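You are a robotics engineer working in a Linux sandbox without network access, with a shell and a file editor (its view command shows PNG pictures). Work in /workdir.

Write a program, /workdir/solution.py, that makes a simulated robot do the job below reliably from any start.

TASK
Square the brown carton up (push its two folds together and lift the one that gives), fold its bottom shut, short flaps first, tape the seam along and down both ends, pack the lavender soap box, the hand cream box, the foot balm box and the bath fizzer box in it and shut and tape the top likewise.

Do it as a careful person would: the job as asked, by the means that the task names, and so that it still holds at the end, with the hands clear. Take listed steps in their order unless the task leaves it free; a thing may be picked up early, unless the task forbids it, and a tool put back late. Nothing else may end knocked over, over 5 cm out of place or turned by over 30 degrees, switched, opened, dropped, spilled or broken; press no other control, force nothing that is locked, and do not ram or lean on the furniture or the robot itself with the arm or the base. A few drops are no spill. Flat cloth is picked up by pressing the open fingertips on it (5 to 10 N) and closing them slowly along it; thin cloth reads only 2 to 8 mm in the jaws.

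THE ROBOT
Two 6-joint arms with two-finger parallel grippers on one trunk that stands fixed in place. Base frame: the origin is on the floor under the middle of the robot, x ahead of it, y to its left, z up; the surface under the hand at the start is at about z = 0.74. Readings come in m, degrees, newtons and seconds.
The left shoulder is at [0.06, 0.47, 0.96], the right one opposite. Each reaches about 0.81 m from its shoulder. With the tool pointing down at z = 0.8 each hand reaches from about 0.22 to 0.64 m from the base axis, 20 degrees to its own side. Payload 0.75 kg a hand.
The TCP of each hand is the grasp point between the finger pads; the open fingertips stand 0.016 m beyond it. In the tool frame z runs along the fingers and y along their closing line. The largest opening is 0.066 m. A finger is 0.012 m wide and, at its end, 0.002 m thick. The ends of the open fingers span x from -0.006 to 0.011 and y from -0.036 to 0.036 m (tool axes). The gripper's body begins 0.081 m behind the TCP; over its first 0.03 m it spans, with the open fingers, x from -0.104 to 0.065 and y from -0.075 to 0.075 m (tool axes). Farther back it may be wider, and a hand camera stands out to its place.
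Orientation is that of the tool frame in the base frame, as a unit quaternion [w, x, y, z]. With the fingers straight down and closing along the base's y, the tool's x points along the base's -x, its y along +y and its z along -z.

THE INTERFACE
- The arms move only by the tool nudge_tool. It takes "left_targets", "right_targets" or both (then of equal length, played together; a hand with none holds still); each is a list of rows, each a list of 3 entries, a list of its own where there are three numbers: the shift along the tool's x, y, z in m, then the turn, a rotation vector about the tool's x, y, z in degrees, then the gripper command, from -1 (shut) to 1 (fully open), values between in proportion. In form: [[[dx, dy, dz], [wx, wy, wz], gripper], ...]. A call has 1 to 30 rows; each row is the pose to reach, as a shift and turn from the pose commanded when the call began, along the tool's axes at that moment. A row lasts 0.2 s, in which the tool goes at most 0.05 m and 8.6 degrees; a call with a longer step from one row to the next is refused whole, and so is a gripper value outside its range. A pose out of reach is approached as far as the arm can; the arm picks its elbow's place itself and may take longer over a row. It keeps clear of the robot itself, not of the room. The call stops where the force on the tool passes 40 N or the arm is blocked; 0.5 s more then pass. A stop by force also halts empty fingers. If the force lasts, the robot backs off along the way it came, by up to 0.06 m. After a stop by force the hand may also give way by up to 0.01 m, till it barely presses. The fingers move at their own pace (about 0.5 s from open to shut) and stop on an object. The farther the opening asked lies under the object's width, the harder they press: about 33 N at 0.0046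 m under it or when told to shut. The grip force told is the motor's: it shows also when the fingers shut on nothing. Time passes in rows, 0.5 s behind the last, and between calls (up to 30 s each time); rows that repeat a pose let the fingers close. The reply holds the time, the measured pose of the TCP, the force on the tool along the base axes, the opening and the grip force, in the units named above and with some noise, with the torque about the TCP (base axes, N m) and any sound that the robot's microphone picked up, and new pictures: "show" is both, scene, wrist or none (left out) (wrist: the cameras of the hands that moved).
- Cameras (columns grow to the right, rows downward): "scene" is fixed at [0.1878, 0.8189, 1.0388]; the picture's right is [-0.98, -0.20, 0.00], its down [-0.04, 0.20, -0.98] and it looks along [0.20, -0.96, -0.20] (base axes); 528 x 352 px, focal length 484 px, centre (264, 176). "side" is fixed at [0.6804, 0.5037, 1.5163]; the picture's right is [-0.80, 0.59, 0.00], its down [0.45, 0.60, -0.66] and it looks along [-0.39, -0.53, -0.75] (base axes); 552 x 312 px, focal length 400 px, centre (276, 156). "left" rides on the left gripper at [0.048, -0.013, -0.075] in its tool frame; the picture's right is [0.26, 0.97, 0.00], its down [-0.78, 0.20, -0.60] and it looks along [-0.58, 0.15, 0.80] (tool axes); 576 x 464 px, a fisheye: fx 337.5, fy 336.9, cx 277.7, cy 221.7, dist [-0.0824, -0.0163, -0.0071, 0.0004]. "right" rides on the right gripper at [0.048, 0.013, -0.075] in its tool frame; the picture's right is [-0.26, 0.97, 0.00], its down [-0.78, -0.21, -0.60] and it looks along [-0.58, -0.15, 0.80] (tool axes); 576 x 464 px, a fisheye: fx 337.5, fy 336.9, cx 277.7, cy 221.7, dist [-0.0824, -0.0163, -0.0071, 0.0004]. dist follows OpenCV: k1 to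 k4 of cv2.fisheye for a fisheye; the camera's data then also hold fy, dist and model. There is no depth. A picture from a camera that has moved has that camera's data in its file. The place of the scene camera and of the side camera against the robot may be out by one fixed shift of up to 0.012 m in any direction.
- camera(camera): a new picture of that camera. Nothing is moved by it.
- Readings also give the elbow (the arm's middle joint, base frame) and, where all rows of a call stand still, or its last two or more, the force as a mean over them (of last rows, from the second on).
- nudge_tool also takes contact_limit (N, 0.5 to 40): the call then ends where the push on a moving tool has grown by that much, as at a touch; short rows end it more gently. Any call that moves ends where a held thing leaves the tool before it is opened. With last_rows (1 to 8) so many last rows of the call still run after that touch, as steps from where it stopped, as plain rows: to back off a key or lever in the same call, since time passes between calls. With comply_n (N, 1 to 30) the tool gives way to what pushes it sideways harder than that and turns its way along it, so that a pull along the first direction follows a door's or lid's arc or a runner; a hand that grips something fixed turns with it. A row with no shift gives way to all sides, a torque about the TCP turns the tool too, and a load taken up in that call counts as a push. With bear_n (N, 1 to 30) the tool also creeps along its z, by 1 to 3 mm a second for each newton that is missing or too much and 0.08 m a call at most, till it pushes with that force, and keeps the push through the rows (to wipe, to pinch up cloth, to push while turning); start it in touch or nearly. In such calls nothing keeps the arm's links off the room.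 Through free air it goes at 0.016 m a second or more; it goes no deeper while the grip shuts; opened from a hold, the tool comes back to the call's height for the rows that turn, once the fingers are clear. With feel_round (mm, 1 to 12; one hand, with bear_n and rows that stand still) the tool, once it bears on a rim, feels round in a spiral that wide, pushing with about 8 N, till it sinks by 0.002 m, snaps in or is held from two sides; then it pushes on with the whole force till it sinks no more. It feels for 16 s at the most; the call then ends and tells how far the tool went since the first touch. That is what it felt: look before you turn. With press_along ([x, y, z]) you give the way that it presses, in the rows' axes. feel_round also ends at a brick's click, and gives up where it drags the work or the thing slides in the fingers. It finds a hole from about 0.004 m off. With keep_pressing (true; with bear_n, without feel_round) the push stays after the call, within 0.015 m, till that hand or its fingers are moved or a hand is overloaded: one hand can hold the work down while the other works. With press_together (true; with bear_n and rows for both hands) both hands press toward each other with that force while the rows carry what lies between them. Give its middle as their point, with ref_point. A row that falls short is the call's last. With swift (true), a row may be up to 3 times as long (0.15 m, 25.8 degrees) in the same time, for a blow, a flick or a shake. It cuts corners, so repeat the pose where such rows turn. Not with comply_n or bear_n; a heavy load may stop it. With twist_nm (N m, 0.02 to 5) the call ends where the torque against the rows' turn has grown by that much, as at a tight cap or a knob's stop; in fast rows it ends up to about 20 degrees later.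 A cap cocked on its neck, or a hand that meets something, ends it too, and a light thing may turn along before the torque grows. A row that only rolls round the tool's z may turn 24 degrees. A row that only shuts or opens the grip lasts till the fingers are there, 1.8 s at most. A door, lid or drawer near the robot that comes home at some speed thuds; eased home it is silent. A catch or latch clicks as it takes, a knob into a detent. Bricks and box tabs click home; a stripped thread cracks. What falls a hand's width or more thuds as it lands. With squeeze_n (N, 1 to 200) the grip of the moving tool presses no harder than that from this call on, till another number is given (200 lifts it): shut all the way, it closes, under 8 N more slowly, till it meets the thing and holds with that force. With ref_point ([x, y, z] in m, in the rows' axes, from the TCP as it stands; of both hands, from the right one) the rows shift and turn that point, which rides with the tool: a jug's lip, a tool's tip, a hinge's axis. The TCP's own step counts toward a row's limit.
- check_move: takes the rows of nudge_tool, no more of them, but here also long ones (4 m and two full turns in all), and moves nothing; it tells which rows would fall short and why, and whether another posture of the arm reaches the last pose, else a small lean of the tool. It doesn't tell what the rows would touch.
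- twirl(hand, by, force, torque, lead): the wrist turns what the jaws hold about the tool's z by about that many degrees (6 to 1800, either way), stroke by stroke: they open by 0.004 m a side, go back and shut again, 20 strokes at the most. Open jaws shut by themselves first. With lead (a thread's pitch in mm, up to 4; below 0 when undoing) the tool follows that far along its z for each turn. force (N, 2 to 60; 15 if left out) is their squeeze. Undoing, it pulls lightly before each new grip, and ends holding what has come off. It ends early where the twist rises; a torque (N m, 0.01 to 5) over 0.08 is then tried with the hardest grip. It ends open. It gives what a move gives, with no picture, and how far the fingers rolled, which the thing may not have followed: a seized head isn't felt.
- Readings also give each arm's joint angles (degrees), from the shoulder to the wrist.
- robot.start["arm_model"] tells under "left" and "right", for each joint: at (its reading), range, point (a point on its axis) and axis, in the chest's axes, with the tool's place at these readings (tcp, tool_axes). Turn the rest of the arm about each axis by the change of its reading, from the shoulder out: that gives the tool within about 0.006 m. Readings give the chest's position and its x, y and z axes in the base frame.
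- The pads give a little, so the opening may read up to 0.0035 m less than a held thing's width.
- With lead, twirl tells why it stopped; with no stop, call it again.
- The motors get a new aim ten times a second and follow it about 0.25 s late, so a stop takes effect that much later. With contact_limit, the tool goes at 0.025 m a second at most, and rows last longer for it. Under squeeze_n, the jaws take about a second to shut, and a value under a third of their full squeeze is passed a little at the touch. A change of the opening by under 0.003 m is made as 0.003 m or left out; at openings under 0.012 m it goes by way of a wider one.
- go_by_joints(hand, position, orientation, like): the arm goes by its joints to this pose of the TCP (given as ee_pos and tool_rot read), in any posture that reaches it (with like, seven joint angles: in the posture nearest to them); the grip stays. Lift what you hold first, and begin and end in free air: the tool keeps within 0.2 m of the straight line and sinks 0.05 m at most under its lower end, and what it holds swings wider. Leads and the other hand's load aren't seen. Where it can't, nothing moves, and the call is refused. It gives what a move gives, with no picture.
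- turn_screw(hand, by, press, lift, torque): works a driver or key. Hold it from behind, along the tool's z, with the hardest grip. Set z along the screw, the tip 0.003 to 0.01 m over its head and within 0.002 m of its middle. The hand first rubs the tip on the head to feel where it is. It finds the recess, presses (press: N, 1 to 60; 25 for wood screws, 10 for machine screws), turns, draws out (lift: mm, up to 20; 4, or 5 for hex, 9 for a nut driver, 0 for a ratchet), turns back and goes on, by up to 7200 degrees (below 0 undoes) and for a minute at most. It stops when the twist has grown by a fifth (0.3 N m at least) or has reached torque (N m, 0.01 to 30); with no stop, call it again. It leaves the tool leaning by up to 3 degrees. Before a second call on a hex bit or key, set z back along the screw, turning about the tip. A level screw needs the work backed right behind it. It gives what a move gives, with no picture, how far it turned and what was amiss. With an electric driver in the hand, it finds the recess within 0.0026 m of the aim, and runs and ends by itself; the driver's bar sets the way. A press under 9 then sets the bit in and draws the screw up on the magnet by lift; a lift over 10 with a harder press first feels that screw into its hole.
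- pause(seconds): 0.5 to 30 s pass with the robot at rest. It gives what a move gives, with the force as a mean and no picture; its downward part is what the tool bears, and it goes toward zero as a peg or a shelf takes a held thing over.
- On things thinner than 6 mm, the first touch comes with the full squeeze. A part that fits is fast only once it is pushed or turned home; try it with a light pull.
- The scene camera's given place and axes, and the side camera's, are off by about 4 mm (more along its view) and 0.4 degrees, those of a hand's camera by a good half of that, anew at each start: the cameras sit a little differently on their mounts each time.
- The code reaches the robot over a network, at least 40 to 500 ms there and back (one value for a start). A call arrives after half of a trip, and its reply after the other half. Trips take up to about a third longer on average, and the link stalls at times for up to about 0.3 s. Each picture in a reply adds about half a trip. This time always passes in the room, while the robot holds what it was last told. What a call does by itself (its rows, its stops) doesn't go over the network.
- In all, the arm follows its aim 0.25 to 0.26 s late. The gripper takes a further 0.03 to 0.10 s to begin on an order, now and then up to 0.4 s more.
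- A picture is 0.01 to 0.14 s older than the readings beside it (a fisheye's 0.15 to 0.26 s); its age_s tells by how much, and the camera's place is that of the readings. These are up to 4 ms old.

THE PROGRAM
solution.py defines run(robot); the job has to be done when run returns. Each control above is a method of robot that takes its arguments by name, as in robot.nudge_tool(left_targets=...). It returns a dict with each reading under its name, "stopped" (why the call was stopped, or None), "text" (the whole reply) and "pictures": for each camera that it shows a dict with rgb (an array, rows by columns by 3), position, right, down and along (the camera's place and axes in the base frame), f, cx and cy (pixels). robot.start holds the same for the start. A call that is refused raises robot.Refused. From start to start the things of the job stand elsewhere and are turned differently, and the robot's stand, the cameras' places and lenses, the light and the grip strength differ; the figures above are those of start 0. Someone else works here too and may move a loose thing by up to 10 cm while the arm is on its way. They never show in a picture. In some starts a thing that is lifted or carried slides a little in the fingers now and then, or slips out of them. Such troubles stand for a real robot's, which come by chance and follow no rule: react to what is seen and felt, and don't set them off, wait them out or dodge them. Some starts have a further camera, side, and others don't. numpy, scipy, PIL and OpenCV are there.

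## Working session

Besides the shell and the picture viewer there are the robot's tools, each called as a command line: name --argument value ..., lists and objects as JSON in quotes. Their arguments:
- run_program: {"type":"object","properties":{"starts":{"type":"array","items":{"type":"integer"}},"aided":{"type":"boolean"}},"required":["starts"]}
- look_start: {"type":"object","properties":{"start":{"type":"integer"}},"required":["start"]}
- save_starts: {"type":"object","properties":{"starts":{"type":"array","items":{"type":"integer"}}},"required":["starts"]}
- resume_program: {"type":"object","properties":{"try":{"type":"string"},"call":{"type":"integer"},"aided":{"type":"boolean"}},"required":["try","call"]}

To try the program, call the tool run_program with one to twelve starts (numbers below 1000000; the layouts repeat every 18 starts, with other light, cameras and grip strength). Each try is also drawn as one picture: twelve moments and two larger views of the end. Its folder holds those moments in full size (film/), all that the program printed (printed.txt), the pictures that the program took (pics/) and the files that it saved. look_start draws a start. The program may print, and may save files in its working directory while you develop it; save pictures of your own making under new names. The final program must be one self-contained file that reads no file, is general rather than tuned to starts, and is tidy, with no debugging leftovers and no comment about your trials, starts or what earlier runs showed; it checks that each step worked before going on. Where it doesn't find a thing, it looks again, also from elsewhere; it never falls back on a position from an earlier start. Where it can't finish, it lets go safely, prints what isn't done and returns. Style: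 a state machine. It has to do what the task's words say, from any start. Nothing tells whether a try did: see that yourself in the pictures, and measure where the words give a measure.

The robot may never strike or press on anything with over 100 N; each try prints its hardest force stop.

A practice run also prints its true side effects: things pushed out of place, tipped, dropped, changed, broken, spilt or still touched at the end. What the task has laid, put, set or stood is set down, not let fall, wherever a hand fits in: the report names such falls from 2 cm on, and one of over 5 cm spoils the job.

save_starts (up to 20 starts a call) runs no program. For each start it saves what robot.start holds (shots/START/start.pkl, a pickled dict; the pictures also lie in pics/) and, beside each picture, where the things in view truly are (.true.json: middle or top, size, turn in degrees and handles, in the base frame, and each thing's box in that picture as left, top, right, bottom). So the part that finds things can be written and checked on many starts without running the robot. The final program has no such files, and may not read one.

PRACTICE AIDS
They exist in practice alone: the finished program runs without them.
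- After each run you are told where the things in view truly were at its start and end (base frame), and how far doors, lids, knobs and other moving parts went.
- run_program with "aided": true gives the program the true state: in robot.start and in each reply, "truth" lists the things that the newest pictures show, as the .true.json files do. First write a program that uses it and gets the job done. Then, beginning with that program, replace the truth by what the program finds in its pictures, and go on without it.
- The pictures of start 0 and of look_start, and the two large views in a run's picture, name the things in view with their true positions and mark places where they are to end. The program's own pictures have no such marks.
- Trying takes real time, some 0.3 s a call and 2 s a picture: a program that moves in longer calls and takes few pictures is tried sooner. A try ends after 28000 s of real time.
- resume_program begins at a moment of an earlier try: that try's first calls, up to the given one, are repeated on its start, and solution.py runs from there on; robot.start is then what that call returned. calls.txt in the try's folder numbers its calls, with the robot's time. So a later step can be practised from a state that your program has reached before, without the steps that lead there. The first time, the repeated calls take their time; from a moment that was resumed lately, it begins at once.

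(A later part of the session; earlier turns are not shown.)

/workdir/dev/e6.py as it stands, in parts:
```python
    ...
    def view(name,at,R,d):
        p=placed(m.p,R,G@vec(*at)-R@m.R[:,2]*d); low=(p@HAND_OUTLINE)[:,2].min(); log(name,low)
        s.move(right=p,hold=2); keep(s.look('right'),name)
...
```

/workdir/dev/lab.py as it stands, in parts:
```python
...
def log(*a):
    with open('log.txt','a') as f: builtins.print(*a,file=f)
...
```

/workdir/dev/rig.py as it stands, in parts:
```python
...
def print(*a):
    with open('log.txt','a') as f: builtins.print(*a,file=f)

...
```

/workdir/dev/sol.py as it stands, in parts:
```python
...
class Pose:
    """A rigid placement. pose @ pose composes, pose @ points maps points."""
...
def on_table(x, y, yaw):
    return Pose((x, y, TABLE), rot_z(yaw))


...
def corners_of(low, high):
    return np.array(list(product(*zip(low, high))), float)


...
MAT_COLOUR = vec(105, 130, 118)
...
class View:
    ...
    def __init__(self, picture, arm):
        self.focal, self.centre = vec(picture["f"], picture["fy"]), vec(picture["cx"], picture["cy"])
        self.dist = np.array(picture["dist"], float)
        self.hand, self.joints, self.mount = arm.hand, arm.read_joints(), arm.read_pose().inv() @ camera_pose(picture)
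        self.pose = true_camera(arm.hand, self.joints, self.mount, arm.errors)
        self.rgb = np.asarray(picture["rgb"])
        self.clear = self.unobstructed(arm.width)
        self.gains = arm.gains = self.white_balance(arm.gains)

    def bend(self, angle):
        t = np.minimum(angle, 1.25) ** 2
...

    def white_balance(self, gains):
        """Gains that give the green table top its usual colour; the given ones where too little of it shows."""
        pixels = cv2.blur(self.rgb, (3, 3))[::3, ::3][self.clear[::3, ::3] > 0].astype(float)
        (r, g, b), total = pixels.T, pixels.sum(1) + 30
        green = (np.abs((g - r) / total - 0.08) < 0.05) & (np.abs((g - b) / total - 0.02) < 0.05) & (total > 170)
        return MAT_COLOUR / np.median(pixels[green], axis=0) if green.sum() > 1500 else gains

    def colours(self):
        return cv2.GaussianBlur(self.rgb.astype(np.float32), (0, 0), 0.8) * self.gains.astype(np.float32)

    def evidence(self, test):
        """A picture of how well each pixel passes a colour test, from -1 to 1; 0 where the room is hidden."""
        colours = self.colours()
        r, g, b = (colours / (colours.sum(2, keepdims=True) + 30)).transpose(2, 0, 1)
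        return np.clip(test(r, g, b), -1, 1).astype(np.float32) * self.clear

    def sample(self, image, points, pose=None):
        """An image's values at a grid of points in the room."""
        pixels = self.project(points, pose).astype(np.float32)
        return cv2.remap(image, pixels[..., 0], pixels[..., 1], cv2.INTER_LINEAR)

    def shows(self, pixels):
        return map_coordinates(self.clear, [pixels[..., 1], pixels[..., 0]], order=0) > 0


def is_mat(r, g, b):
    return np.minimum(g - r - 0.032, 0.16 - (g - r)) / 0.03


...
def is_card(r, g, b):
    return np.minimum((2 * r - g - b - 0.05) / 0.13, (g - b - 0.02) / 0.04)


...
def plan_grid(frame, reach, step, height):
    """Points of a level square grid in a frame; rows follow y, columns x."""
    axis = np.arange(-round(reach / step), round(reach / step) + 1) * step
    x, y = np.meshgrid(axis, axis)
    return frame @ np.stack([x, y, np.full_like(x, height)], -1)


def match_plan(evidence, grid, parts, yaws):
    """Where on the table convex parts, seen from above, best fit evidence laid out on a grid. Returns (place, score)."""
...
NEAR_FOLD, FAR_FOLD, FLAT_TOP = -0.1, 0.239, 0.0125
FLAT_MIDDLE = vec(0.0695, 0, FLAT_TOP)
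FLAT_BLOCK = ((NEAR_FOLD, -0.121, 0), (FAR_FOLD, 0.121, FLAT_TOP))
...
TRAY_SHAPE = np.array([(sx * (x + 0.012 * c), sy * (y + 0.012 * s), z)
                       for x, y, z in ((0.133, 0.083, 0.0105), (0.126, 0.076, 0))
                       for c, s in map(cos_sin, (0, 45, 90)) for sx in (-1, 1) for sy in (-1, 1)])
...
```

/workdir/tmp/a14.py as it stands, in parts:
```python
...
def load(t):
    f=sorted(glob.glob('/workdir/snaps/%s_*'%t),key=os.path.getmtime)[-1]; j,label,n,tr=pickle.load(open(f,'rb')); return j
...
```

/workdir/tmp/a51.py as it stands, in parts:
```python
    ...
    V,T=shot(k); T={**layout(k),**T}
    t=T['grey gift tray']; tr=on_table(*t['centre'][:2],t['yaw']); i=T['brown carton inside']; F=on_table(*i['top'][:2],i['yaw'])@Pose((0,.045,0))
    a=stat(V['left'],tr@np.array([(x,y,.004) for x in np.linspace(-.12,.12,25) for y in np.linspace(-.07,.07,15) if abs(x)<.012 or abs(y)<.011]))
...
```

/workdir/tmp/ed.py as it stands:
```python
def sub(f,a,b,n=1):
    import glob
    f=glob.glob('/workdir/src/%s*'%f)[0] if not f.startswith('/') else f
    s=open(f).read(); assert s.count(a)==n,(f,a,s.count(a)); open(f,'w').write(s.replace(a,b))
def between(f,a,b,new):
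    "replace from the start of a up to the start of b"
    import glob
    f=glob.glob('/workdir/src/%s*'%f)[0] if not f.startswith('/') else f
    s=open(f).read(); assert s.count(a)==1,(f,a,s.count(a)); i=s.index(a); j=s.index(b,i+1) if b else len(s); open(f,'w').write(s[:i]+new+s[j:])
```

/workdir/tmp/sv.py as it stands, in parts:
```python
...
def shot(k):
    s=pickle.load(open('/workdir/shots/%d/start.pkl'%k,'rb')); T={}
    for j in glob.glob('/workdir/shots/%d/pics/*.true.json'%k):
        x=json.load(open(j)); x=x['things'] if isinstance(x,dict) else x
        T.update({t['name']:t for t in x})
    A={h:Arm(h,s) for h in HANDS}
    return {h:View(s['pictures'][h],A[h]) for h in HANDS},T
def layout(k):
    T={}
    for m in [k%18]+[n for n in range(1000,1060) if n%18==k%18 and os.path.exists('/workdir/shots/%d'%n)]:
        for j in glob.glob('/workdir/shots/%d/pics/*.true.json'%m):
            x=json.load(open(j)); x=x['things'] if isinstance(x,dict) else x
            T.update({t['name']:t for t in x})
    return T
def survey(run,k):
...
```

```bash
cd /workdir/tmp; cat > a52.py <<'EOF'
from sv import *
from a14 import load
out={}
for d in sorted(glob.glob('/workdir/runs/*_start*/log.txt')):
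    m=re.findall(r'SNAP calibrate call (\d+) t ([\d.]+)',open(d).read()); k=int(d.split('start')[1].split('/')[0])
    if not m or k in out: continue
    for f in glob.glob('/workdir/snaps/%s_*'%m[0][1]):
        if abs(os.path.getmtime(f)-os.path.getmtime(d))>4*3600: continue
        try: j,label,n,tr=pickle.load(open(f,'rb'))
        except Exception: continue
        T=layout(k)
        if label=='calibrate' and len(j.views)==6 and 'grey gift tray' in tr and np.allclose(tr['grey gift tray']['centre'],T['grey gift tray']['centre'],atol=.002): out[k]=(j.views,T)
for k in (37,45,47,36,39,40,42,43,44,46): out[k]=(survey('102',k),layout(k))
print(sorted(out)); pickle.dump(out,open('surveys.pkl','wb'))
EOF
python3 a52.py; cat > a53.py <<'EOF'
from sv import *
S=pickle.load(open('surveys.pkl','rb'))
def on_mat(test): return lambda r,g,b: np.clip(test(r,g,b),0,1)-np.clip(is_mat(r,g,b),0,1)
def pale(r,g,b): return np.minimum((0.09-np.abs(r-b))/0.03,(r+g+b-0.92)/0.015)
def card(r,g,b): return 3*is_card(r,g,b)
def spot(view,test,near,reach,z,parts,yaws):
    grid = plan_grid(on_table(*near, 0), reach, 0.005, z)
    return match_plan(view.sample(view.evidence(test), grid), grid, parts, yaws)
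def rep(R,c):
    good=[s for p,s in R if np.linalg.norm((p.p-c)[:2])<.07]; bad=[s for p,s in R if np.linalg.norm((p.p-c)[:2])>=.07]
    return '%.2f/%.2f'%(max(good,default=0),max(bad,default=0))
for k,(V,T) in sorted(S.items()):
    c=np.array(T['grey gift tray']['centre']); i=T['brown carton inside']; F=on_table(*i['top'][:2],i['yaw'])@Pose((0,.045,0))@FLAT_MIDDLE
    A=[[spot(v,t,(.42,.2),.4,.008,[TRAY_SHAPE],range(0,180,6)) for v in V] for t in (is_grey,on_mat(pale))]
    B=[[spot(v,t,(.4,-.2),.42,FLAT_TOP,[corners_of(*FLAT_BLOCK)-FLAT_MIDDLE],range(0,180,6)) for v in V] for t in (is_card,on_mat(card))]
    print(k,'tray',*[rep(R,c) for R in A],' flat',*[rep(R,F) for R in B])
EOF
python3 a53.py
```

```text
[0, 1, 2, 3, 4, 5, 6, 7, 8, 9, 10, 11, 12, 13, 14, 15, 16, 17, 18, 19, 20, 21, 22, 23, 24, 25, 26, 27, 28, 29, 30, 31, 32, 33, 34, 35, 36, 37, 38, 39, 40, 41, 42, 43, 44, 45, 46, 47]
0 tray 0.66/0.22 0.65/0.26  flat 0.43/0.14 0.42/0.15
1 tray 0.39/0.17 0.56/0.29  flat 0.49/0.18 0.50/0.26
2 tray 0.42/0.24 0.58/0.39  flat 0.50/0.20 0.59/0.19
3 tray 0.52/0.22 0.58/0.21  flat 0.68/0.16 0.68/0.25
4 tray 0.65/0.19 0.76/0.19  flat 0.58/0.26 0.59/0.30
5 tray 0.39/0.27 0.47/0.23  flat 0.61/0.13 0.62/0.25
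6 tray 0.61/0.17 0.68/0.27  flat 0.61/0.17 0.57/0.11
7 tray 0.60/0.23 0.68/0.26  flat 0.61/0.20 0.61/0.22
8 tray 0.68/0.27 0.70/0.27  flat 0.76/0.21 0.77/0.31
9 tray 0.36/0.20 0.39/0.23  flat 0.64/0.15 0.64/0.10
10 tray 0.53/0.18 0.58/0.21  flat 0.61/0.25 0.59/0.24
11 tray 0.61/0.24 0.71/0.27  flat 0.51/0.14 0.54/0.21
12 tray 0.63/0.24 0.72/0.24  flat 0.66/0.16 0.70/0.26
13 tray 0.61/0.25 0.64/0.32  flat 0.61/0.12 0.63/0.14
14 tray 0.49/0.26 0.48/0.14  flat 0.55/0.17 0.61/0.16
15 tray 0.42/0.22 0.55/0.18  flat 0.41/0.15 0.53/0.16
16 tray 0.59/0.22 0.60/0.20  flat 0.62/0.20 0.62/0.23
17 tray 0.48/0.20 0.53/0.25  flat 0.67/0.12 0.66/0.10
18 tray 0.66/0.21 0.63/0.26  flat 0.43/0.15 0.43/0.14
19 tray 0.46/0.22 0.54/0.29  flat 0.50/0.16 0.50/0.26
20 tray 0.57/0.24 0.57/0.31  flat 0.64/0.22 0.59/0.19
21 tray 0.53/0.26 0.59/0.20  flat 0.67/0.16 0.68/0.24
22 tray 0.63/0.22 0.76/0.18  flat 0.62/0.23 0.60/0.29
23 tray 0.43/0.27 0.49/0.21  flat 0.60/0.14 0.62/0.24
24 tray 0.61/0.20 0.69/0.43  flat 0.53/0.16 0.57/0.11
25 tray 0.55/0.24 0.69/0.25  flat 0.51/0.15 0.60/0.20
26 tray 0.68/0.25 0.70/0.23  flat 0.76/0.23 0.75/0.33
27 tray 0.36/0.20 0.39/0.23  flat 0.64/0.15 0.64/0.10
28 tray 0.48/0.17 0.58/0.21  flat 0.62/0.24 0.61/0.22
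29 tray 0.68/0.20 0.76/0.21  flat 0.56/0.17 0.55/0.23
30 tray 0.43/0.22 0.72/0.42  flat 0.53/0.16 0.66/0.24
31 tray 0.54/0.27 0.69/0.34  flat 0.54/0.12 0.61/0.14
32 tray 0.56/0.25 0.50/0.19  flat 0.56/0.14 0.58/0.16
33 tray 0.53/0.16 0.57/0.17  flat 0.58/0.15 0.57/0.25
34 tray 0.58/0.17 0.61/0.23  flat 0.59/0.17 0.60/0.24
35 tray 0.48/0.20 0.53/0.25  flat 0.67/0.12 0.66/0.10
36 tray 0.68/0.24 0.65/0.27  flat 0.42/0.14 0.43/0.12
37 tray 0.28/0.42 0.58/0.31  flat 0.30/0.19 0.44/0.21
38 tray 0.52/0.25 0.59/0.35  flat 0.56/0.19 0.60/0.16
39 tray 0.44/0.19 0.60/0.20  flat 0.69/0.14 0.68/0.23
40 tray 0.65/0.22 0.76/0.18  flat 0.60/0.25 0.59/0.31
41 tray 0.40/0.25 0.48/0.31  flat 0.61/0.13 0.62/0.25
42 tray 0.67/0.26 0.69/0.28  flat 0.64/0.18 0.59/0.12
43 tray 0.61/0.22 0.69/0.24  flat 0.63/0.20 0.63/0.24
44 tray 0.66/0.27 0.72/0.17  flat 0.76/0.23 0.76/0.31
45 tray 0.29/0.31 0.37/0.30  flat 0.60/0.16 0.64/0.12
46 tray 0.55/0.17 0.61/0.20  flat 0.62/0.23 0.61/0.21
47 tray 0.00/0.26 0.00/0.23  flat 0.55/0.20 0.53/0.23
```

```bash
cd /workdir/tmp; cat > a54.py <<'EOF'
from sv import *
S=pickle.load(open('surveys.pkl','rb'))
def wb(v):
    pixels = cv2.blur(v.rgb, (3, 3))[::3, ::3][v.clear[::3, ::3] > 0].astype(float)
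    (r, g, b), total = pixels.T, pixels.sum(1) + 30
    tint, likely = (g - r) / total, (np.abs((g - b) / total - 0.02) < 0.06) & (total > 170)
    for middle in np.arange(0.115, 0.01, -0.01):
        green = likely & (np.abs(tint - middle) < 0.02)
        if green.sum() > 1500:
            for _ in range(3): green = likely & (np.abs(tint - np.median(tint[green])) < 0.02)
            return MAT_COLOUR / np.median(pixels[green], axis=0),green.sum()
    return None,0
f=lambda g:'-' if g is None else '%.2f,%.2f,%.2f'%(g[1],g[0]/g[1],g[2]/g[1])
for k,(V,T) in sorted(S.items()):
    R=[wb(v)[0] for v in V]
    dev=[0 if g is None else np.abs(g/g[1]-v.gains/v.gains[1]).max() for g,v in zip(R,V)]
    if max(dev)>.015 or any(g is None for g in R): print(k,*['%s|%s'%(f(g),f(v.gains)) for g,v in zip(R,V)])
for k in range(1000,1040):
    V,T=shot(k)
    for h,v in V.items():
        g,n=wb(v)
        if g is None or np.abs(g/g[1]-v.gains/v.gains[1]).max()>.015: print(k,h,f(g),n,f(v.gains))
EOF
python3 a54.py
```

```text
8 0.84,0.99,1.01|0.84,0.99,1.02 0.98,1.05,0.97|0.98,1.05,0.97 0.86,0.98,1.01|0.86,0.98,1.01 0.88,1.05,0.97|0.88,1.05,0.97 -|0.86,0.98,1.01 0.88,1.06,0.97|0.88,1.06,0.97
12 1.12,1.03,1.01|1.12,1.02,1.00 1.00,0.93,1.07|1.00,0.94,1.07 1.07,1.03,1.01|1.06,1.02,1.01 1.14,0.93,1.07|1.15,0.93,1.06 0.80,0.78,0.99|1.06,1.02,1.01 0.99,0.94,1.06|1.00,0.93,1.06
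14 0.90,0.99,1.05|0.90,0.98,1.04 0.92,1.15,0.98|0.90,1.09,0.94 0.95,0.99,1.04|0.95,0.99,1.04 0.87,1.15,0.97|0.92,1.06,0.94 -|0.95,0.99,1.04 0.81,1.10,0.96|0.80,1.08,0.95
16 1.06,0.99,0.98|1.06,0.99,0.98 1.09,1.06,0.99|1.10,1.05,0.98 1.00,0.99,0.97|0.99,1.00,0.97 0.90,1.04,0.98|0.90,1.04,0.98 -|0.99,1.00,0.97 0.96,1.04,0.97|0.96,1.03,0.97
26 1.04,1.01,0.97|1.04,1.01,0.97 1.05,0.98,1.00|1.05,0.98,1.00 1.01,1.00,0.97|1.01,1.00,0.96 1.08,0.99,1.00|1.09,0.99,1.00 -|1.01,1.00,0.96 1.02,0.99,0.99|1.02,1.00,1.00
30 0.90,0.93,1.03|0.90,0.93,1.03 0.96,0.89,1.06|0.98,0.90,1.07 0.90,0.92,1.03|0.90,0.92,1.03 0.90,0.88,1.05|0.98,0.90,1.07 -|0.90,0.92,1.03 0.82,0.87,1.04|0.98,0.90,1.07
32 0.67,0.99,0.96|0.67,0.99,0.96 0.93,1.06,0.96|0.94,1.05,0.96 0.69,1.00,0.95|0.69,1.00,0.96 0.96,1.06,0.96|0.96,1.05,0.96 0.68,0.76,1.00|0.69,1.00,0.96 0.83,1.03,0.96|0.83,1.02,0.96
34 0.92,1.04,0.95|0.92,1.03,0.95 0.86,1.04,0.98|0.86,1.04,0.99 0.85,1.02,0.94|0.84,1.03,0.94 0.82,1.04,0.99|0.82,1.04,0.99 0.84,0.76,0.98|0.84,1.03,0.94 0.87,1.02,0.97|0.87,1.02,0.97
44 0.97,1.12,0.94|0.97,1.10,0.94 0.94,1.05,0.94|0.94,1.04,0.95 1.02,1.10,0.94|1.02,1.10,0.94 0.88,1.06,0.95|0.89,1.04,0.94 0.92,0.78,1.02|1.02,1.10,0.94 0.79,1.03,0.94|0.79,1.03,0.94
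47 0.96,0.86,1.04|0.88,1.02,0.92 0.86,0.98,0.98|0.86,0.98,0.98 0.90,0.85,1.03|0.88,1.02,0.92 0.87,0.99,0.99|0.87,0.99,0.99 0.92,0.86,1.04|0.88,1.02,0.92 0.90,0.98,0.98|0.91,0.97,0.98
1016 left - 0 1.00,1.00,1.00
```

```bash
cd /workdir/tmp; grep -n "gains" ../src/*.py | cut -c1-140; grep -n "is_grey\|is_card" ../src/*.py | cut -c1-150; cat > e1.py <<'EOF'
from ed import *
sub('30','''        self.gains = arm.gains = self.white_balance(arm.gains)
''','''        arm.gains = self.white_balance(arm.gains)
        self.gains = np.ones(3) if arm.gains is None else arm.gains
''')
between('30','    def white_balance(self, gains):','    def colours(self):','''    def white_balance(self, gains):
        """Gains that give the green table top its usual colour; the camera's last ones where too little of it shows.

        While a camera has none, the table top is the greenest large area."""
        pixels = cv2.blur(self.rgb, (3, 3))[::3, ::3][self.clear[::3, ::3] > 0].astype(float)
        tints, slack, cast = (np.arange(0.115, 0.01, -0.01), 0.07, 1) if gains is None else ([0.065], 0.03, gains / gains[1])
        (r, g, b), total = (pixels * cast).T, (pixels * cast).sum(1) + 30
        tint, likely = (g - r) / total, (np.abs((g - b) / total - 0.03) < slack) & (total > 170)
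        for middle in tints:
            green = likely & (np.abs(tint - middle) < 0.02)
            if green.sum() > 1500:
                for _ in range(3 if gains is None else 0):
                    green = likely & (np.abs(tint - np.median(tint[green])) < 0.02)
                return MAT_COLOUR / np.median(pixels[green], axis=0)
        return gains

''')
EOF
python3 e1.py; sed -n '/^class Arm/,/def read_pose/p' ../src/20_motion.py
```

```text
../src/20_motion.py:26:        self.gains = np.ones(3)
../src/30_camera.py:32:        self.gains = arm.gains = self.white_balance(arm.gains)
../src/30_camera.py:57:    def white_balance(self, gains):
../src/30_camera.py:62:        return MAT_COLOUR / np.median(pixels[green], axis=0) if green.sum() > 1500 else gains
../src/30_camera.py:65:        return cv2.GaussianBlur(self.rgb.astype(np.float32), (0, 0), 0.8) * self.gains.astype(np.float32)
../src/50_views.py:41:    gains = [s @ s.T for s in map(slopes, postures)]
../src/50_views.py:44:        worth = [np.linalg.slogdet(known + g)[1] - np.abs(q - last).max() / 300 for g, q in zip(gains, postures)]
../src/50_views.py:48:        known, last = known + gains.pop(best), postures.pop(best)
../src/61_touches.py:39:    """The right fingertips against the far fold."""
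../src/65_gun.py:217:        """Push against whatever holds the roller off its aim, along the axes on which it does not press."""
../src/30_camera.py:94:def is_card(r, g, b):
../src/30_camera.py:116:def is_grey(r, g, b):
../src/40_flat.py:35:    place, score = match_plan(view.sample(view.evidence(is_card), grid), grid,
../src/40_flat.py:86:    return match_plan(view.sample(view.evidence(is_grey), grid), grid, [TRAY_SHAPE], range(0, 180, 3))
../src/60_carton.py:70:        x, share, count = fit_outline(views, is_card, lambda x: varied(x).parts(), spread)
../src/60_carton.py:78:        images = [cv2.blur(view.evidence(is_card), (7, 7)) for view in views]
../src/60_carton.py:93:        return (inside * view.evidence(is_card)).mean()
class Arm:
    """One arm. Poses are true ones; `errors` tells how the motors' readings differ from them."""

    def __init__(self, hand, reply):
        self.hand = hand
        self.errors = np.zeros(15)
        self.reply = reply
        self.sent, self.unsure = self.read_pose(), False
        self.opening = OPEN
        self.holds, self.load, self.source = None, NO_LOAD, None
        self.trim = np.zeros(6)
        self.drift = np.zeros(6)
        self.gains = np.ones(3)
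        self.lens = View(reply["pictures"][hand], self)
        self.q = self.joints()

    def read_pose(self):
```

```bash
cd /workdir && wc -l src/*.py && cat src/30_camera.py
```

```text
   187 src/10_geometry.py
   266 src/20_motion.py
   169 src/25_space.py
   230 src/30_camera.py
    99 src/40_flat.py
    42 src/45_table.py
    93 src/50_views.py
   139 src/60_carton.py
   181 src/61_touches.py
   117 src/62_boxes.py
   342 src/65_gun.py
   446 src/70_bench.py
   536 src/80_job.py
  2847 total


# ----------------------------------------------------------------- cameras

MAT_COLOUR = vec(105, 130, 118)
FINGER_CORNERS = np.array([(-0.003, 0, 0.016), (0.009, 0, 0.016), (0.009, 0.003, 0.016), (-0.003, 0.003, 0.016),
                           (-0.024, 0.001, -0.05), (0.032, 0.003, -0.045), (0.032, 0.025, -0.045), (-0.024, 0.025, -0.05),
                           (0.02, 0.025, -0.07), (-0.017, 0.025, -0.075), (-0.017, 0.005, -0.075)])


def camera_pose(picture):
    axes = np.array([picture["right"], picture["down"], picture["along"]]).T
    return Pose(picture["position"], Rotation.from_matrix(axes).as_matrix())


def true_camera(hand, joints, mount, errors):
    """A hand camera's place, from the joints as read and the arm's errors."""
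    tool = forward(hand, joints + errors[:6]).shifted(errors[6:9])
    return tool @ Pose(mount.p + errors[9:12], from_rotvec(errors[12:15]) @ mount.R)


class View:
    """A picture from a hand's fisheye camera, with the place it was taken from."""

    def __init__(self, picture, arm):
        self.focal, self.centre = vec(picture["f"], picture["fy"]), vec(picture["cx"], picture["cy"])
        self.dist = np.array(picture["dist"], float)
        self.hand, self.joints, self.mount = arm.hand, arm.read_joints(), arm.read_pose().inv() @ camera_pose(picture)
        self.pose = true_camera(arm.hand, self.joints, self.mount, arm.errors)
        self.rgb = np.asarray(picture["rgb"])
        self.clear = self.unobstructed(arm.width)
        arm.gains = self.white_balance(arm.gains)
        self.gains = np.ones(3) if arm.gains is None else arm.gains

    def bend(self, angle):
        t = np.minimum(angle, 1.25) ** 2
        k = self.dist
        return 1 + t * (k[0] + t * (k[1] + t * (k[2] + t * k[3])))

    def project(self, points, pose=None):
        q = (pose or self.pose).inv() @ points
        radius = np.hypot(q[..., 0], q[..., 1]) + 1e-12
        angle = np.arctan2(radius, q[..., 2])
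        return self.centre + self.focal * q[..., :2] * (angle * self.bend(angle) / radius)[..., None]

    def unobstructed(self, opening):
        """1 where the picture shows the room, 0 on the fingers and outside the lens's circle."""
        mask = np.zeros(self.rgb.shape[:2], np.uint8)
        cv2.circle(mask, tuple(int(v) for v in self.centre), 305, 1, -1)
        for side in (-1, 1):
            corners = (FINGER_CORNERS + (0, opening / 2, 0)) * (1, side, 1)
            hull = cv2.convexHull(self.project(corners, self.mount).astype(np.int32))
            cv2.fillConvexPoly(mask, hull, 0)
            cv2.polylines(mask, [hull], True, 0, 26)
        mask[:2] = mask[-2:] = mask[:, :2] = mask[:, -2:] = 0
        return mask

    def white_balance(self, gains):
        """Gains that give the green table top its usual colour; the camera's last ones where too little of it shows.

        While a camera has none, the table top is the greenest large area."""
        pixels = cv2.blur(self.rgb, (3, 3))[::3, ::3][self.clear[::3, ::3] > 0].astype(float)
        tints, slack, cast = (np.arange(0.115, 0.01, -0.01), 0.07, 1) if gains is None else ([0.065], 0.03, gains / gains[1])
        (r, g, b), total = (pixels * cast).T, (pixels * cast).sum(1) + 30
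        tint, likely = (g - r) / total, (np.abs((g - b) / total - 0.03) < slack) & (total > 170)
        for middle in tints:
            green = likely & (np.abs(tint - middle) < 0.02)
            if green.sum() > 1500:
                for _ in range(3 if gains is None else 0):
                    green = likely & (np.abs(tint - np.median(tint[green])) < 0.02)
                return MAT_COLOUR / np.median(pixels[green], axis=0)
        return gains

    def colours(self):
        return cv2.GaussianBlur(self.rgb.astype(np.float32), (0, 0), 0.8) * self.gains.astype(np.float32)

    def evidence(self, test):
        """A picture of how well each pixel passes a colour test, from -1 to 1; 0 where the room is hidden."""
        colours = self.colours()
        r, g, b = (colours / (colours.sum(2, keepdims=True) + 30)).transpose(2, 0, 1)
        return np.clip(test(r, g, b), -1, 1).astype(np.float32) * self.clear

    def sample(self, image, points, pose=None):
        """An image's values at a grid of points in the room."""
        pixels = self.project(points, pose).astype(np.float32)
        return cv2.remap(image, pixels[..., 0], pixels[..., 1], cv2.INTER_LINEAR)

    def shows(self, pixels):
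        return map_coordinates(self.clear, [pixels[..., 1], pixels[..., 0]], order=0) > 0


def is_mat(r, g, b):
    return np.minimum(g - r - 0.032, 0.16 - (g - r)) / 0.03


def is_surely_mat(r, g, b):
    return np.minimum(is_mat(r, g, b), (g - b + 0.005) / 0.015)


def is_not_mat(r, g, b):
    return -is_mat(r, g, b)


def is_card(r, g, b):
    return np.minimum((2 * r - g - b - 0.05) / 0.13, (g - b - 0.02) / 0.04)


def is_red(r, g, b):
    return np.minimum((r - 2 * g + b - 0.08) / 0.1, (r - b - 0.06) / 0.06)


def is_tape(r, g, b):
    return np.minimum((r - b - 0.25) / 0.1, (g - b - 0.05) / 0.05)


def is_handle(r, g, b):
    """1 for red, -1 for the table top, and in between for what may stand before the handle."""
    return 0.7 * np.clip(is_red(r, g, b), -1, 1) - 0.3 * np.clip(is_mat(r, g, b), -1, 1)


def is_gun(r, g, b):
    """1 for red and for tape, -1 for the table top, 0 for all else."""
    return (np.clip(np.maximum(is_red(r, g, b), is_tape(r, g, b) - 0.8), -1, 1) - np.clip(is_mat(r, g, b), -1, 1)) / 2


def is_grey(r, g, b):
    return np.minimum(is_not_mat(r, g, b), np.minimum(0.05 - (r - b), r + g + b - 0.88) / 0.03)


# ---------------------------------------------------------------- outlines

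def plan_grid(frame, reach, step, height):
    """Points of a level square grid in a frame; rows follow y, columns x."""
    axis = np.arange(-round(reach / step), round(reach / step) + 1) * step
    x, y = np.meshgrid(axis, axis)
    return frame @ np.stack([x, y, np.full_like(x, height)], -1)


def match_plan(evidence, grid, parts, yaws):
    """Where on the table convex parts, seen from above, best fit evidence laid out on a grid. Returns (place, score)."""
    step = grid[0, 1, 0] - grid[0, 0, 0]
    half = int(np.linalg.norm(np.vstack(parts)[:, :2], axis=1).max() / step) + 6
    best = (None, -np.inf)
    for yaw in yaws:
        inside = np.zeros((2 * half + 1,) * 2, np.uint8)
        for part in parts:
            corners = 8 * (half + (part @ rot_z(yaw).T)[:, :2] / step)
            cv2.fillConvexPoly(inside, cv2.convexHull(np.round(corners).astype(np.int32)), 1, shift=3)
        band = np.ones((9, 9), np.uint8)
        kernel = 2.0 * inside - 0.5 * cv2.erode(inside, band) - cv2.dilate(inside, band)
        score = cv2.filter2D(evidence, -1, kernel / np.abs(kernel).sum(), borderType=cv2.BORDER_CONSTANT)
        if score.max() > best[1]:
            best = (on_table(*grid[np.unravel_index(score.argmax(), score.shape)][:2], yaw), score.max())
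    return best


def find_edges(view, image, pixels, normal, span, least, colours=None):
    """The strongest fall of an image along each normal, within span pixels, and which of them are clear edges.

    With colours given, an edge is put where they change fastest within that fall."""
    steps = np.arange(-span - 2, span + 2.01, 0.5)
    lines = pixels[:, None] + steps[None, :, None] * normal[:, None]
    if len(pixels) == 0:
        return pixels, np.zeros(0, bool)
    values, seen = cv2.remap(image, lines.astype(np.float32), None, cv2.INTER_LINEAR), view.shows(lines)
    reach = 2 if colours is None else 6
    fall = (values[:, 6 - reach:len(steps) - 6 - reach] - values[:, 6 + reach:len(steps) - 6 + reach])
    fall *= seen[:, :-12] & seen[:, 12:]
    sharpness = fall
    if colours is not None:
        tints = cv2.remap(colours, lines.astype(np.float32), None, cv2.INTER_LINEAR)
        sharpness = np.linalg.norm(tints[:, 4:-8] - tints[:, 8:-4], axis=2) * np.clip(fall / least - 0.5, 0, 1)
    best = (sharpness * (1 - 0.3 * np.abs(steps[6:-6]) / span)).argmax(1)
    inner, rows = np.clip(best, 1, fall.shape[1] - 2), np.arange(len(pixels))
    a, b, c = (sharpness[rows, inner + k] for k in (-1, 0, 1))
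    offset = steps[inner + 6] + 0.5 * np.clip(0.5 * (a - c) / np.minimum(a - 2 * b + c, -1e-6), -1, 1)
    return pixels + offset[:, None] * normal, (best == inner) & (fall[rows, inner] > least)


def outline(view, parts):
    """Points on the outline of convex parts in a view, as weights of their corners, with their pixels and normals."""
    corners = np.vstack(parts)
    ahead = unit(corners.mean(0) - view.pose.p)
    across = unit(np.cross(view.pose.R[:, 1], ahead))
    local = (corners - view.pose.p) @ np.array([across, np.cross(ahead, across), ahead]).T
    flat = local[:, :2] / np.maximum(local[:, 2:], 0.005)
    firsts = np.cumsum([0] + [len(part) for part in parts])
    hulls = [a + cv2.convexHull(flat[a:b].astype(np.float32), returnPoints=False).ravel() for a, b in zip(firsts, firsts[1:])]
    sides = [(hull, np.roll(hull, -1), unit((flat[np.roll(hull, -1)] - flat[hull])[:, ::-1] * (1, -1) + 1e-12)) for hull in hulls]
    ends, shares = [], []
    for i, j, outward in (side for hull in sides for side in zip(*hull)):
        count = int(np.linalg.norm(corners[j] - corners[i]) / 0.006 + 0.7)
        t = (np.arange(count)[:, None] + 0.5) / max(count, 1)
        between = local[i] + t * (local[j] - local[i])
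        beside = between[:, :2] / np.maximum(between[:, 2:], 0.005) + 0.008 * outward
        free = np.all([((beside[:, None] - flat[a]) * n).sum(2).max(1) > 0 for a, _, n in sides], axis=0)
        ends += [(i, j)] * free.sum()
        shares += list(t[free])
    first, last = np.eye(len(corners))[np.reshape(ends, (-1, 2)).astype(int).T]
    weights = first + np.reshape(shares, (-1, 1)) * (last - first)
    pixels = view.project(weights @ corners)
    normal = unit(view.project((weights + 0.01 * (last - first)) @ corners) - pixels)[:, ::-1] * (1, -1)
    seen = view.shows(pixels)
    return weights[seen], pixels[seen], normal[seen]


def fit_outline(views, test, model, spread, crisp=True, spans=(22, 14, 9, 5, 4, 3)):
    """Fit model(x), a list of convex parts, to the edges of a colour. x starts at 0 and is expected within `spread`.

    Returns x, the share of the outline in view that lies on an edge, and the number of its points in view."""
    images, x = [(view.evidence(test), view.colours() if crisp else None) for view in views], np.zeros(len(spread))

    def offsets(x):
        corners = np.vstack(model(x * spread))
        return np.concatenate([((view.project(weights @ corners) - found) * normal).sum(1) for view, weights, found, normal in edges])

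    def misfit(x):
        scaled = 4 * offsets(x) / span
        return np.r_[span / 4 * np.sign(scaled) * np.sqrt(np.log1p(scaled ** 2)), x]

    for span in spans:
        edges, count = [], 0
        for view, (image, colours) in zip(views, images):
            weights, pixels, normal = outline(view, model(x * spread))
            found, used = find_edges(view, image, pixels, normal, span, 0.45, colours)
            edges.append((view, weights[used], found[used], normal[used]))
            count += len(pixels)
        x = least_squares(misfit, x, max_nfev=10).x
    fits = (np.abs(offsets(x)) < 2).sum()
    return x * spread, fits / max(count, 1), count
```

```bash
cd /workdir && cat src/45_table.py && cat tmp/a53.py && cat tmp/a54.py && cat tmp/sv.py
```

```text
# --------------------------------------------------------------- the table

CLUTTER_HEIGHT = 0.28


class Table:
    """What the pictures show of the table: its outline, and the line behind which other things stand on it."""

    def __init__(self, views, footprints):
        xs, self.ys = np.arange(0.1, 0.9, 0.005), np.arange(-0.95, 0.8, 0.005)
        x, y = np.meshgrid(xs, self.ys)
        grid, votes, looks = np.stack([x, y, np.full_like(x, TABLE)], -1), 0, 0
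        for view in views:
            steep = unit(view.pose.p - grid)[..., 2] > 0.45
            votes = votes + steep * (view.sample(view.evidence(is_surely_mat), grid) > 0.6)
            looks = looks + steep * view.sample(view.clear, grid).astype(int)
        free = cv2.morphologyEx((votes > looks // 8).astype(np.uint8), cv2.MORPH_OPEN, np.ones((3, 3)))
        _, labels, sizes, _ = cv2.connectedComponentsWithStats(free)
        free &= sizes[labels, cv2.CC_STAT_AREA] > 1200
        if not free.any():
            raise Trouble("the table does not show in the pictures")
        self.outline = cv2.convexHull(grid[free > 0][:, :2].astype(np.float32))
        for corners in footprints:
            hull = cv2.convexHull(np.round((corners[:, :2] - grid[0, 0, :2]) / 0.005).astype(np.int32))
            cv2.fillConvexPoly(free, hull, 1)
            cv2.polylines(free, [hull], True, 1, 4)
        low, high = self.outline[:, 0].min(0), self.outline[:, 0].max(0)
        taken = (free == 0) & (x > low[0] + 0.15) & (y > low[1]) & (y < high[1]) & (looks > 1)
        taken = cv2.morphologyEx(taken.astype(np.uint8), cv2.MORPH_OPEN, np.ones((13, 13)))
        far = np.where(taken.any(1), xs[taken.argmax(1)], xs[-1])
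        self.far = (far + 2 * np.abs(self.ys[:, None] - self.ys)).min(1)

    def depth(self, points):
        """How far the outermost of these points lies within the table's edges."""
        return min(cv2.pointPolygonTest(self.outline, (float(x), float(y)), True) for x, y, _ in points)

    def distance(self, points):
        """The least distance to the things at the back, which are taken to lean away like the leaflet."""
        x, y, z = (points - (0, 0, TABLE)).T
        return np.maximum(0.89 * (np.interp(y, self.ys, self.far) + 0.5 * z - x), z - CLUTTER_HEIGHT).min()
from sv import *
S=pickle.load(open('surveys.pkl','rb'))
def on_mat(test): return lambda r,g,b: np.clip(test(r,g,b),0,1)-np.clip(is_mat(r,g,b),0,1)
def pale(r,g,b): return np.minimum((0.09-np.abs(r-b))/0.03,(r+g+b-0.92)/0.015)
def card(r,g,b): return 3*is_card(r,g,b)
def spot(view,test,near,reach,z,parts,yaws):
    grid = plan_grid(on_table(*near, 0), reach, 0.005, z)
    return match_plan(view.sample(view.evidence(test), grid), grid, parts, yaws)
def rep(R,c):
    good=[s for p,s in R if np.linalg.norm((p.p-c)[:2])<.07]; bad=[s for p,s in R if np.linalg.norm((p.p-c)[:2])>=.07]
    return '%.2f/%.2f'%(max(good,default=0),max(bad,default=0))
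for k,(V,T) in sorted(S.items()):
    c=np.array(T['grey gift tray']['centre']); i=T['brown carton inside']; F=on_table(*i['top'][:2],i['yaw'])@Pose((0,.045,0))@FLAT_MIDDLE
    A=[[spot(v,t,(.42,.2),.4,.008,[TRAY_SHAPE],range(0,180,6)) for v in V] for t in (is_grey,on_mat(pale))]
    B=[[spot(v,t,(.4,-.2),.42,FLAT_TOP,[corners_of(*FLAT_BLOCK)-FLAT_MIDDLE],range(0,180,6)) for v in V] for t in (is_card,on_mat(card))]
    print(k,'tray',*[rep(R,c) for R in A],' flat',*[rep(R,F) for R in B])
from sv import *
S=pickle.load(open('surveys.pkl','rb'))
def wb(v):
    pixels = cv2.blur(v.rgb, (3, 3))[::3, ::3][v.clear[::3, ::3] > 0].astype(float)
    (r, g, b), total = pixels.T, pixels.sum(1) + 30
    tint, likely = (g - r) / total, (np.abs((g - b) / total - 0.02) < 0.06) & (total > 170)
    for middle in np.arange(0.115, 0.01, -0.01):
        green = likely & (np.abs(tint - middle) < 0.02)
        if green.sum() > 1500:
            for _ in range(3): green = likely & (np.abs(tint - np.median(tint[green])) < 0.02)
            return MAT_COLOUR / np.median(pixels[green], axis=0),green.sum()
    return None,0
f=lambda g:'-' if g is None else '%.2f,%.2f,%.2f'%(g[1],g[0]/g[1],g[2]/g[1])
for k,(V,T) in sorted(S.items()):
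    R=[wb(v)[0] for v in V]
    dev=[0 if g is None else np.abs(g/g[1]-v.gains/v.gains[1]).max() for g,v in zip(R,V)]
    if max(dev)>.015 or any(g is None for g in R): print(k,*['%s|%s'%(f(g),f(v.gains)) for g,v in zip(R,V)])
for k in range(1000,1040):
    V,T=shot(k)
    for h,v in V.items():
        g,n=wb(v)
        if g is None or np.abs(g/g[1]-v.gains/v.gains[1]).max()>.015: print(k,h,f(g),n,f(v.gains))
"""views and truth of saved starts, and the survey views of runs"""
import sys,pickle,glob,json,copy,os
sys.dont_write_bytecode=True
sys.path.insert(0,'/workdir/dev')
from lab import *
import sol
def shot(k):
    s=pickle.load(open('/workdir/shots/%d/start.pkl'%k,'rb')); T={}
    for j in glob.glob('/workdir/shots/%d/pics/*.true.json'%k):
        x=json.load(open(j)); x=x['things'] if isinstance(x,dict) else x
        T.update({t['name']:t for t in x})
    A={h:Arm(h,s) for h in HANDS}
    return {h:View(s['pictures'][h],A[h]) for h in HANDS},T
def layout(k):
    T={}
    for m in [k%18]+[n for n in range(1000,1060) if n%18==k%18 and os.path.exists('/workdir/shots/%d'%n)]:
        for j in glob.glob('/workdir/shots/%d/pics/*.true.json'%m):
            x=json.load(open(j)); x=x['things'] if isinstance(x,dict) else x
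            T.update({t['name']:t for t in x})
    return T
def survey(run,k):
    s=pickle.load(open('/workdir/shots/%d/start.pkl'%(k%18),'rb')); A={h:Arm(h,s) for h in HANDS}; V=[]
    d='/workdir/runs/%s_start%d/pics/'%(run,k)
    for f in sorted(glob.glob(d+'*_left.json')+glob.glob(d+'*_right.json'))[2:8]:
        p=json.load(open(f)); p['rgb']=np.array(Image.open(f[:-4]+'png').convert('RGB')); h=f[:-5].split('_')[-1]
        a=A[h]; mount=a.read_pose().inv()@camera_pose(s['pictures'][h]); b=copy.copy(a)
        tool=camera_pose(p)@mount.inv(); q=inverse(h,tool,vec(0,20,70,0,70,0))
        b.read_pose=lambda tool=tool:tool; b.read_joints=lambda q=q:q
        V.append(View(p,b)); a.gains=b.gains
    return V
```

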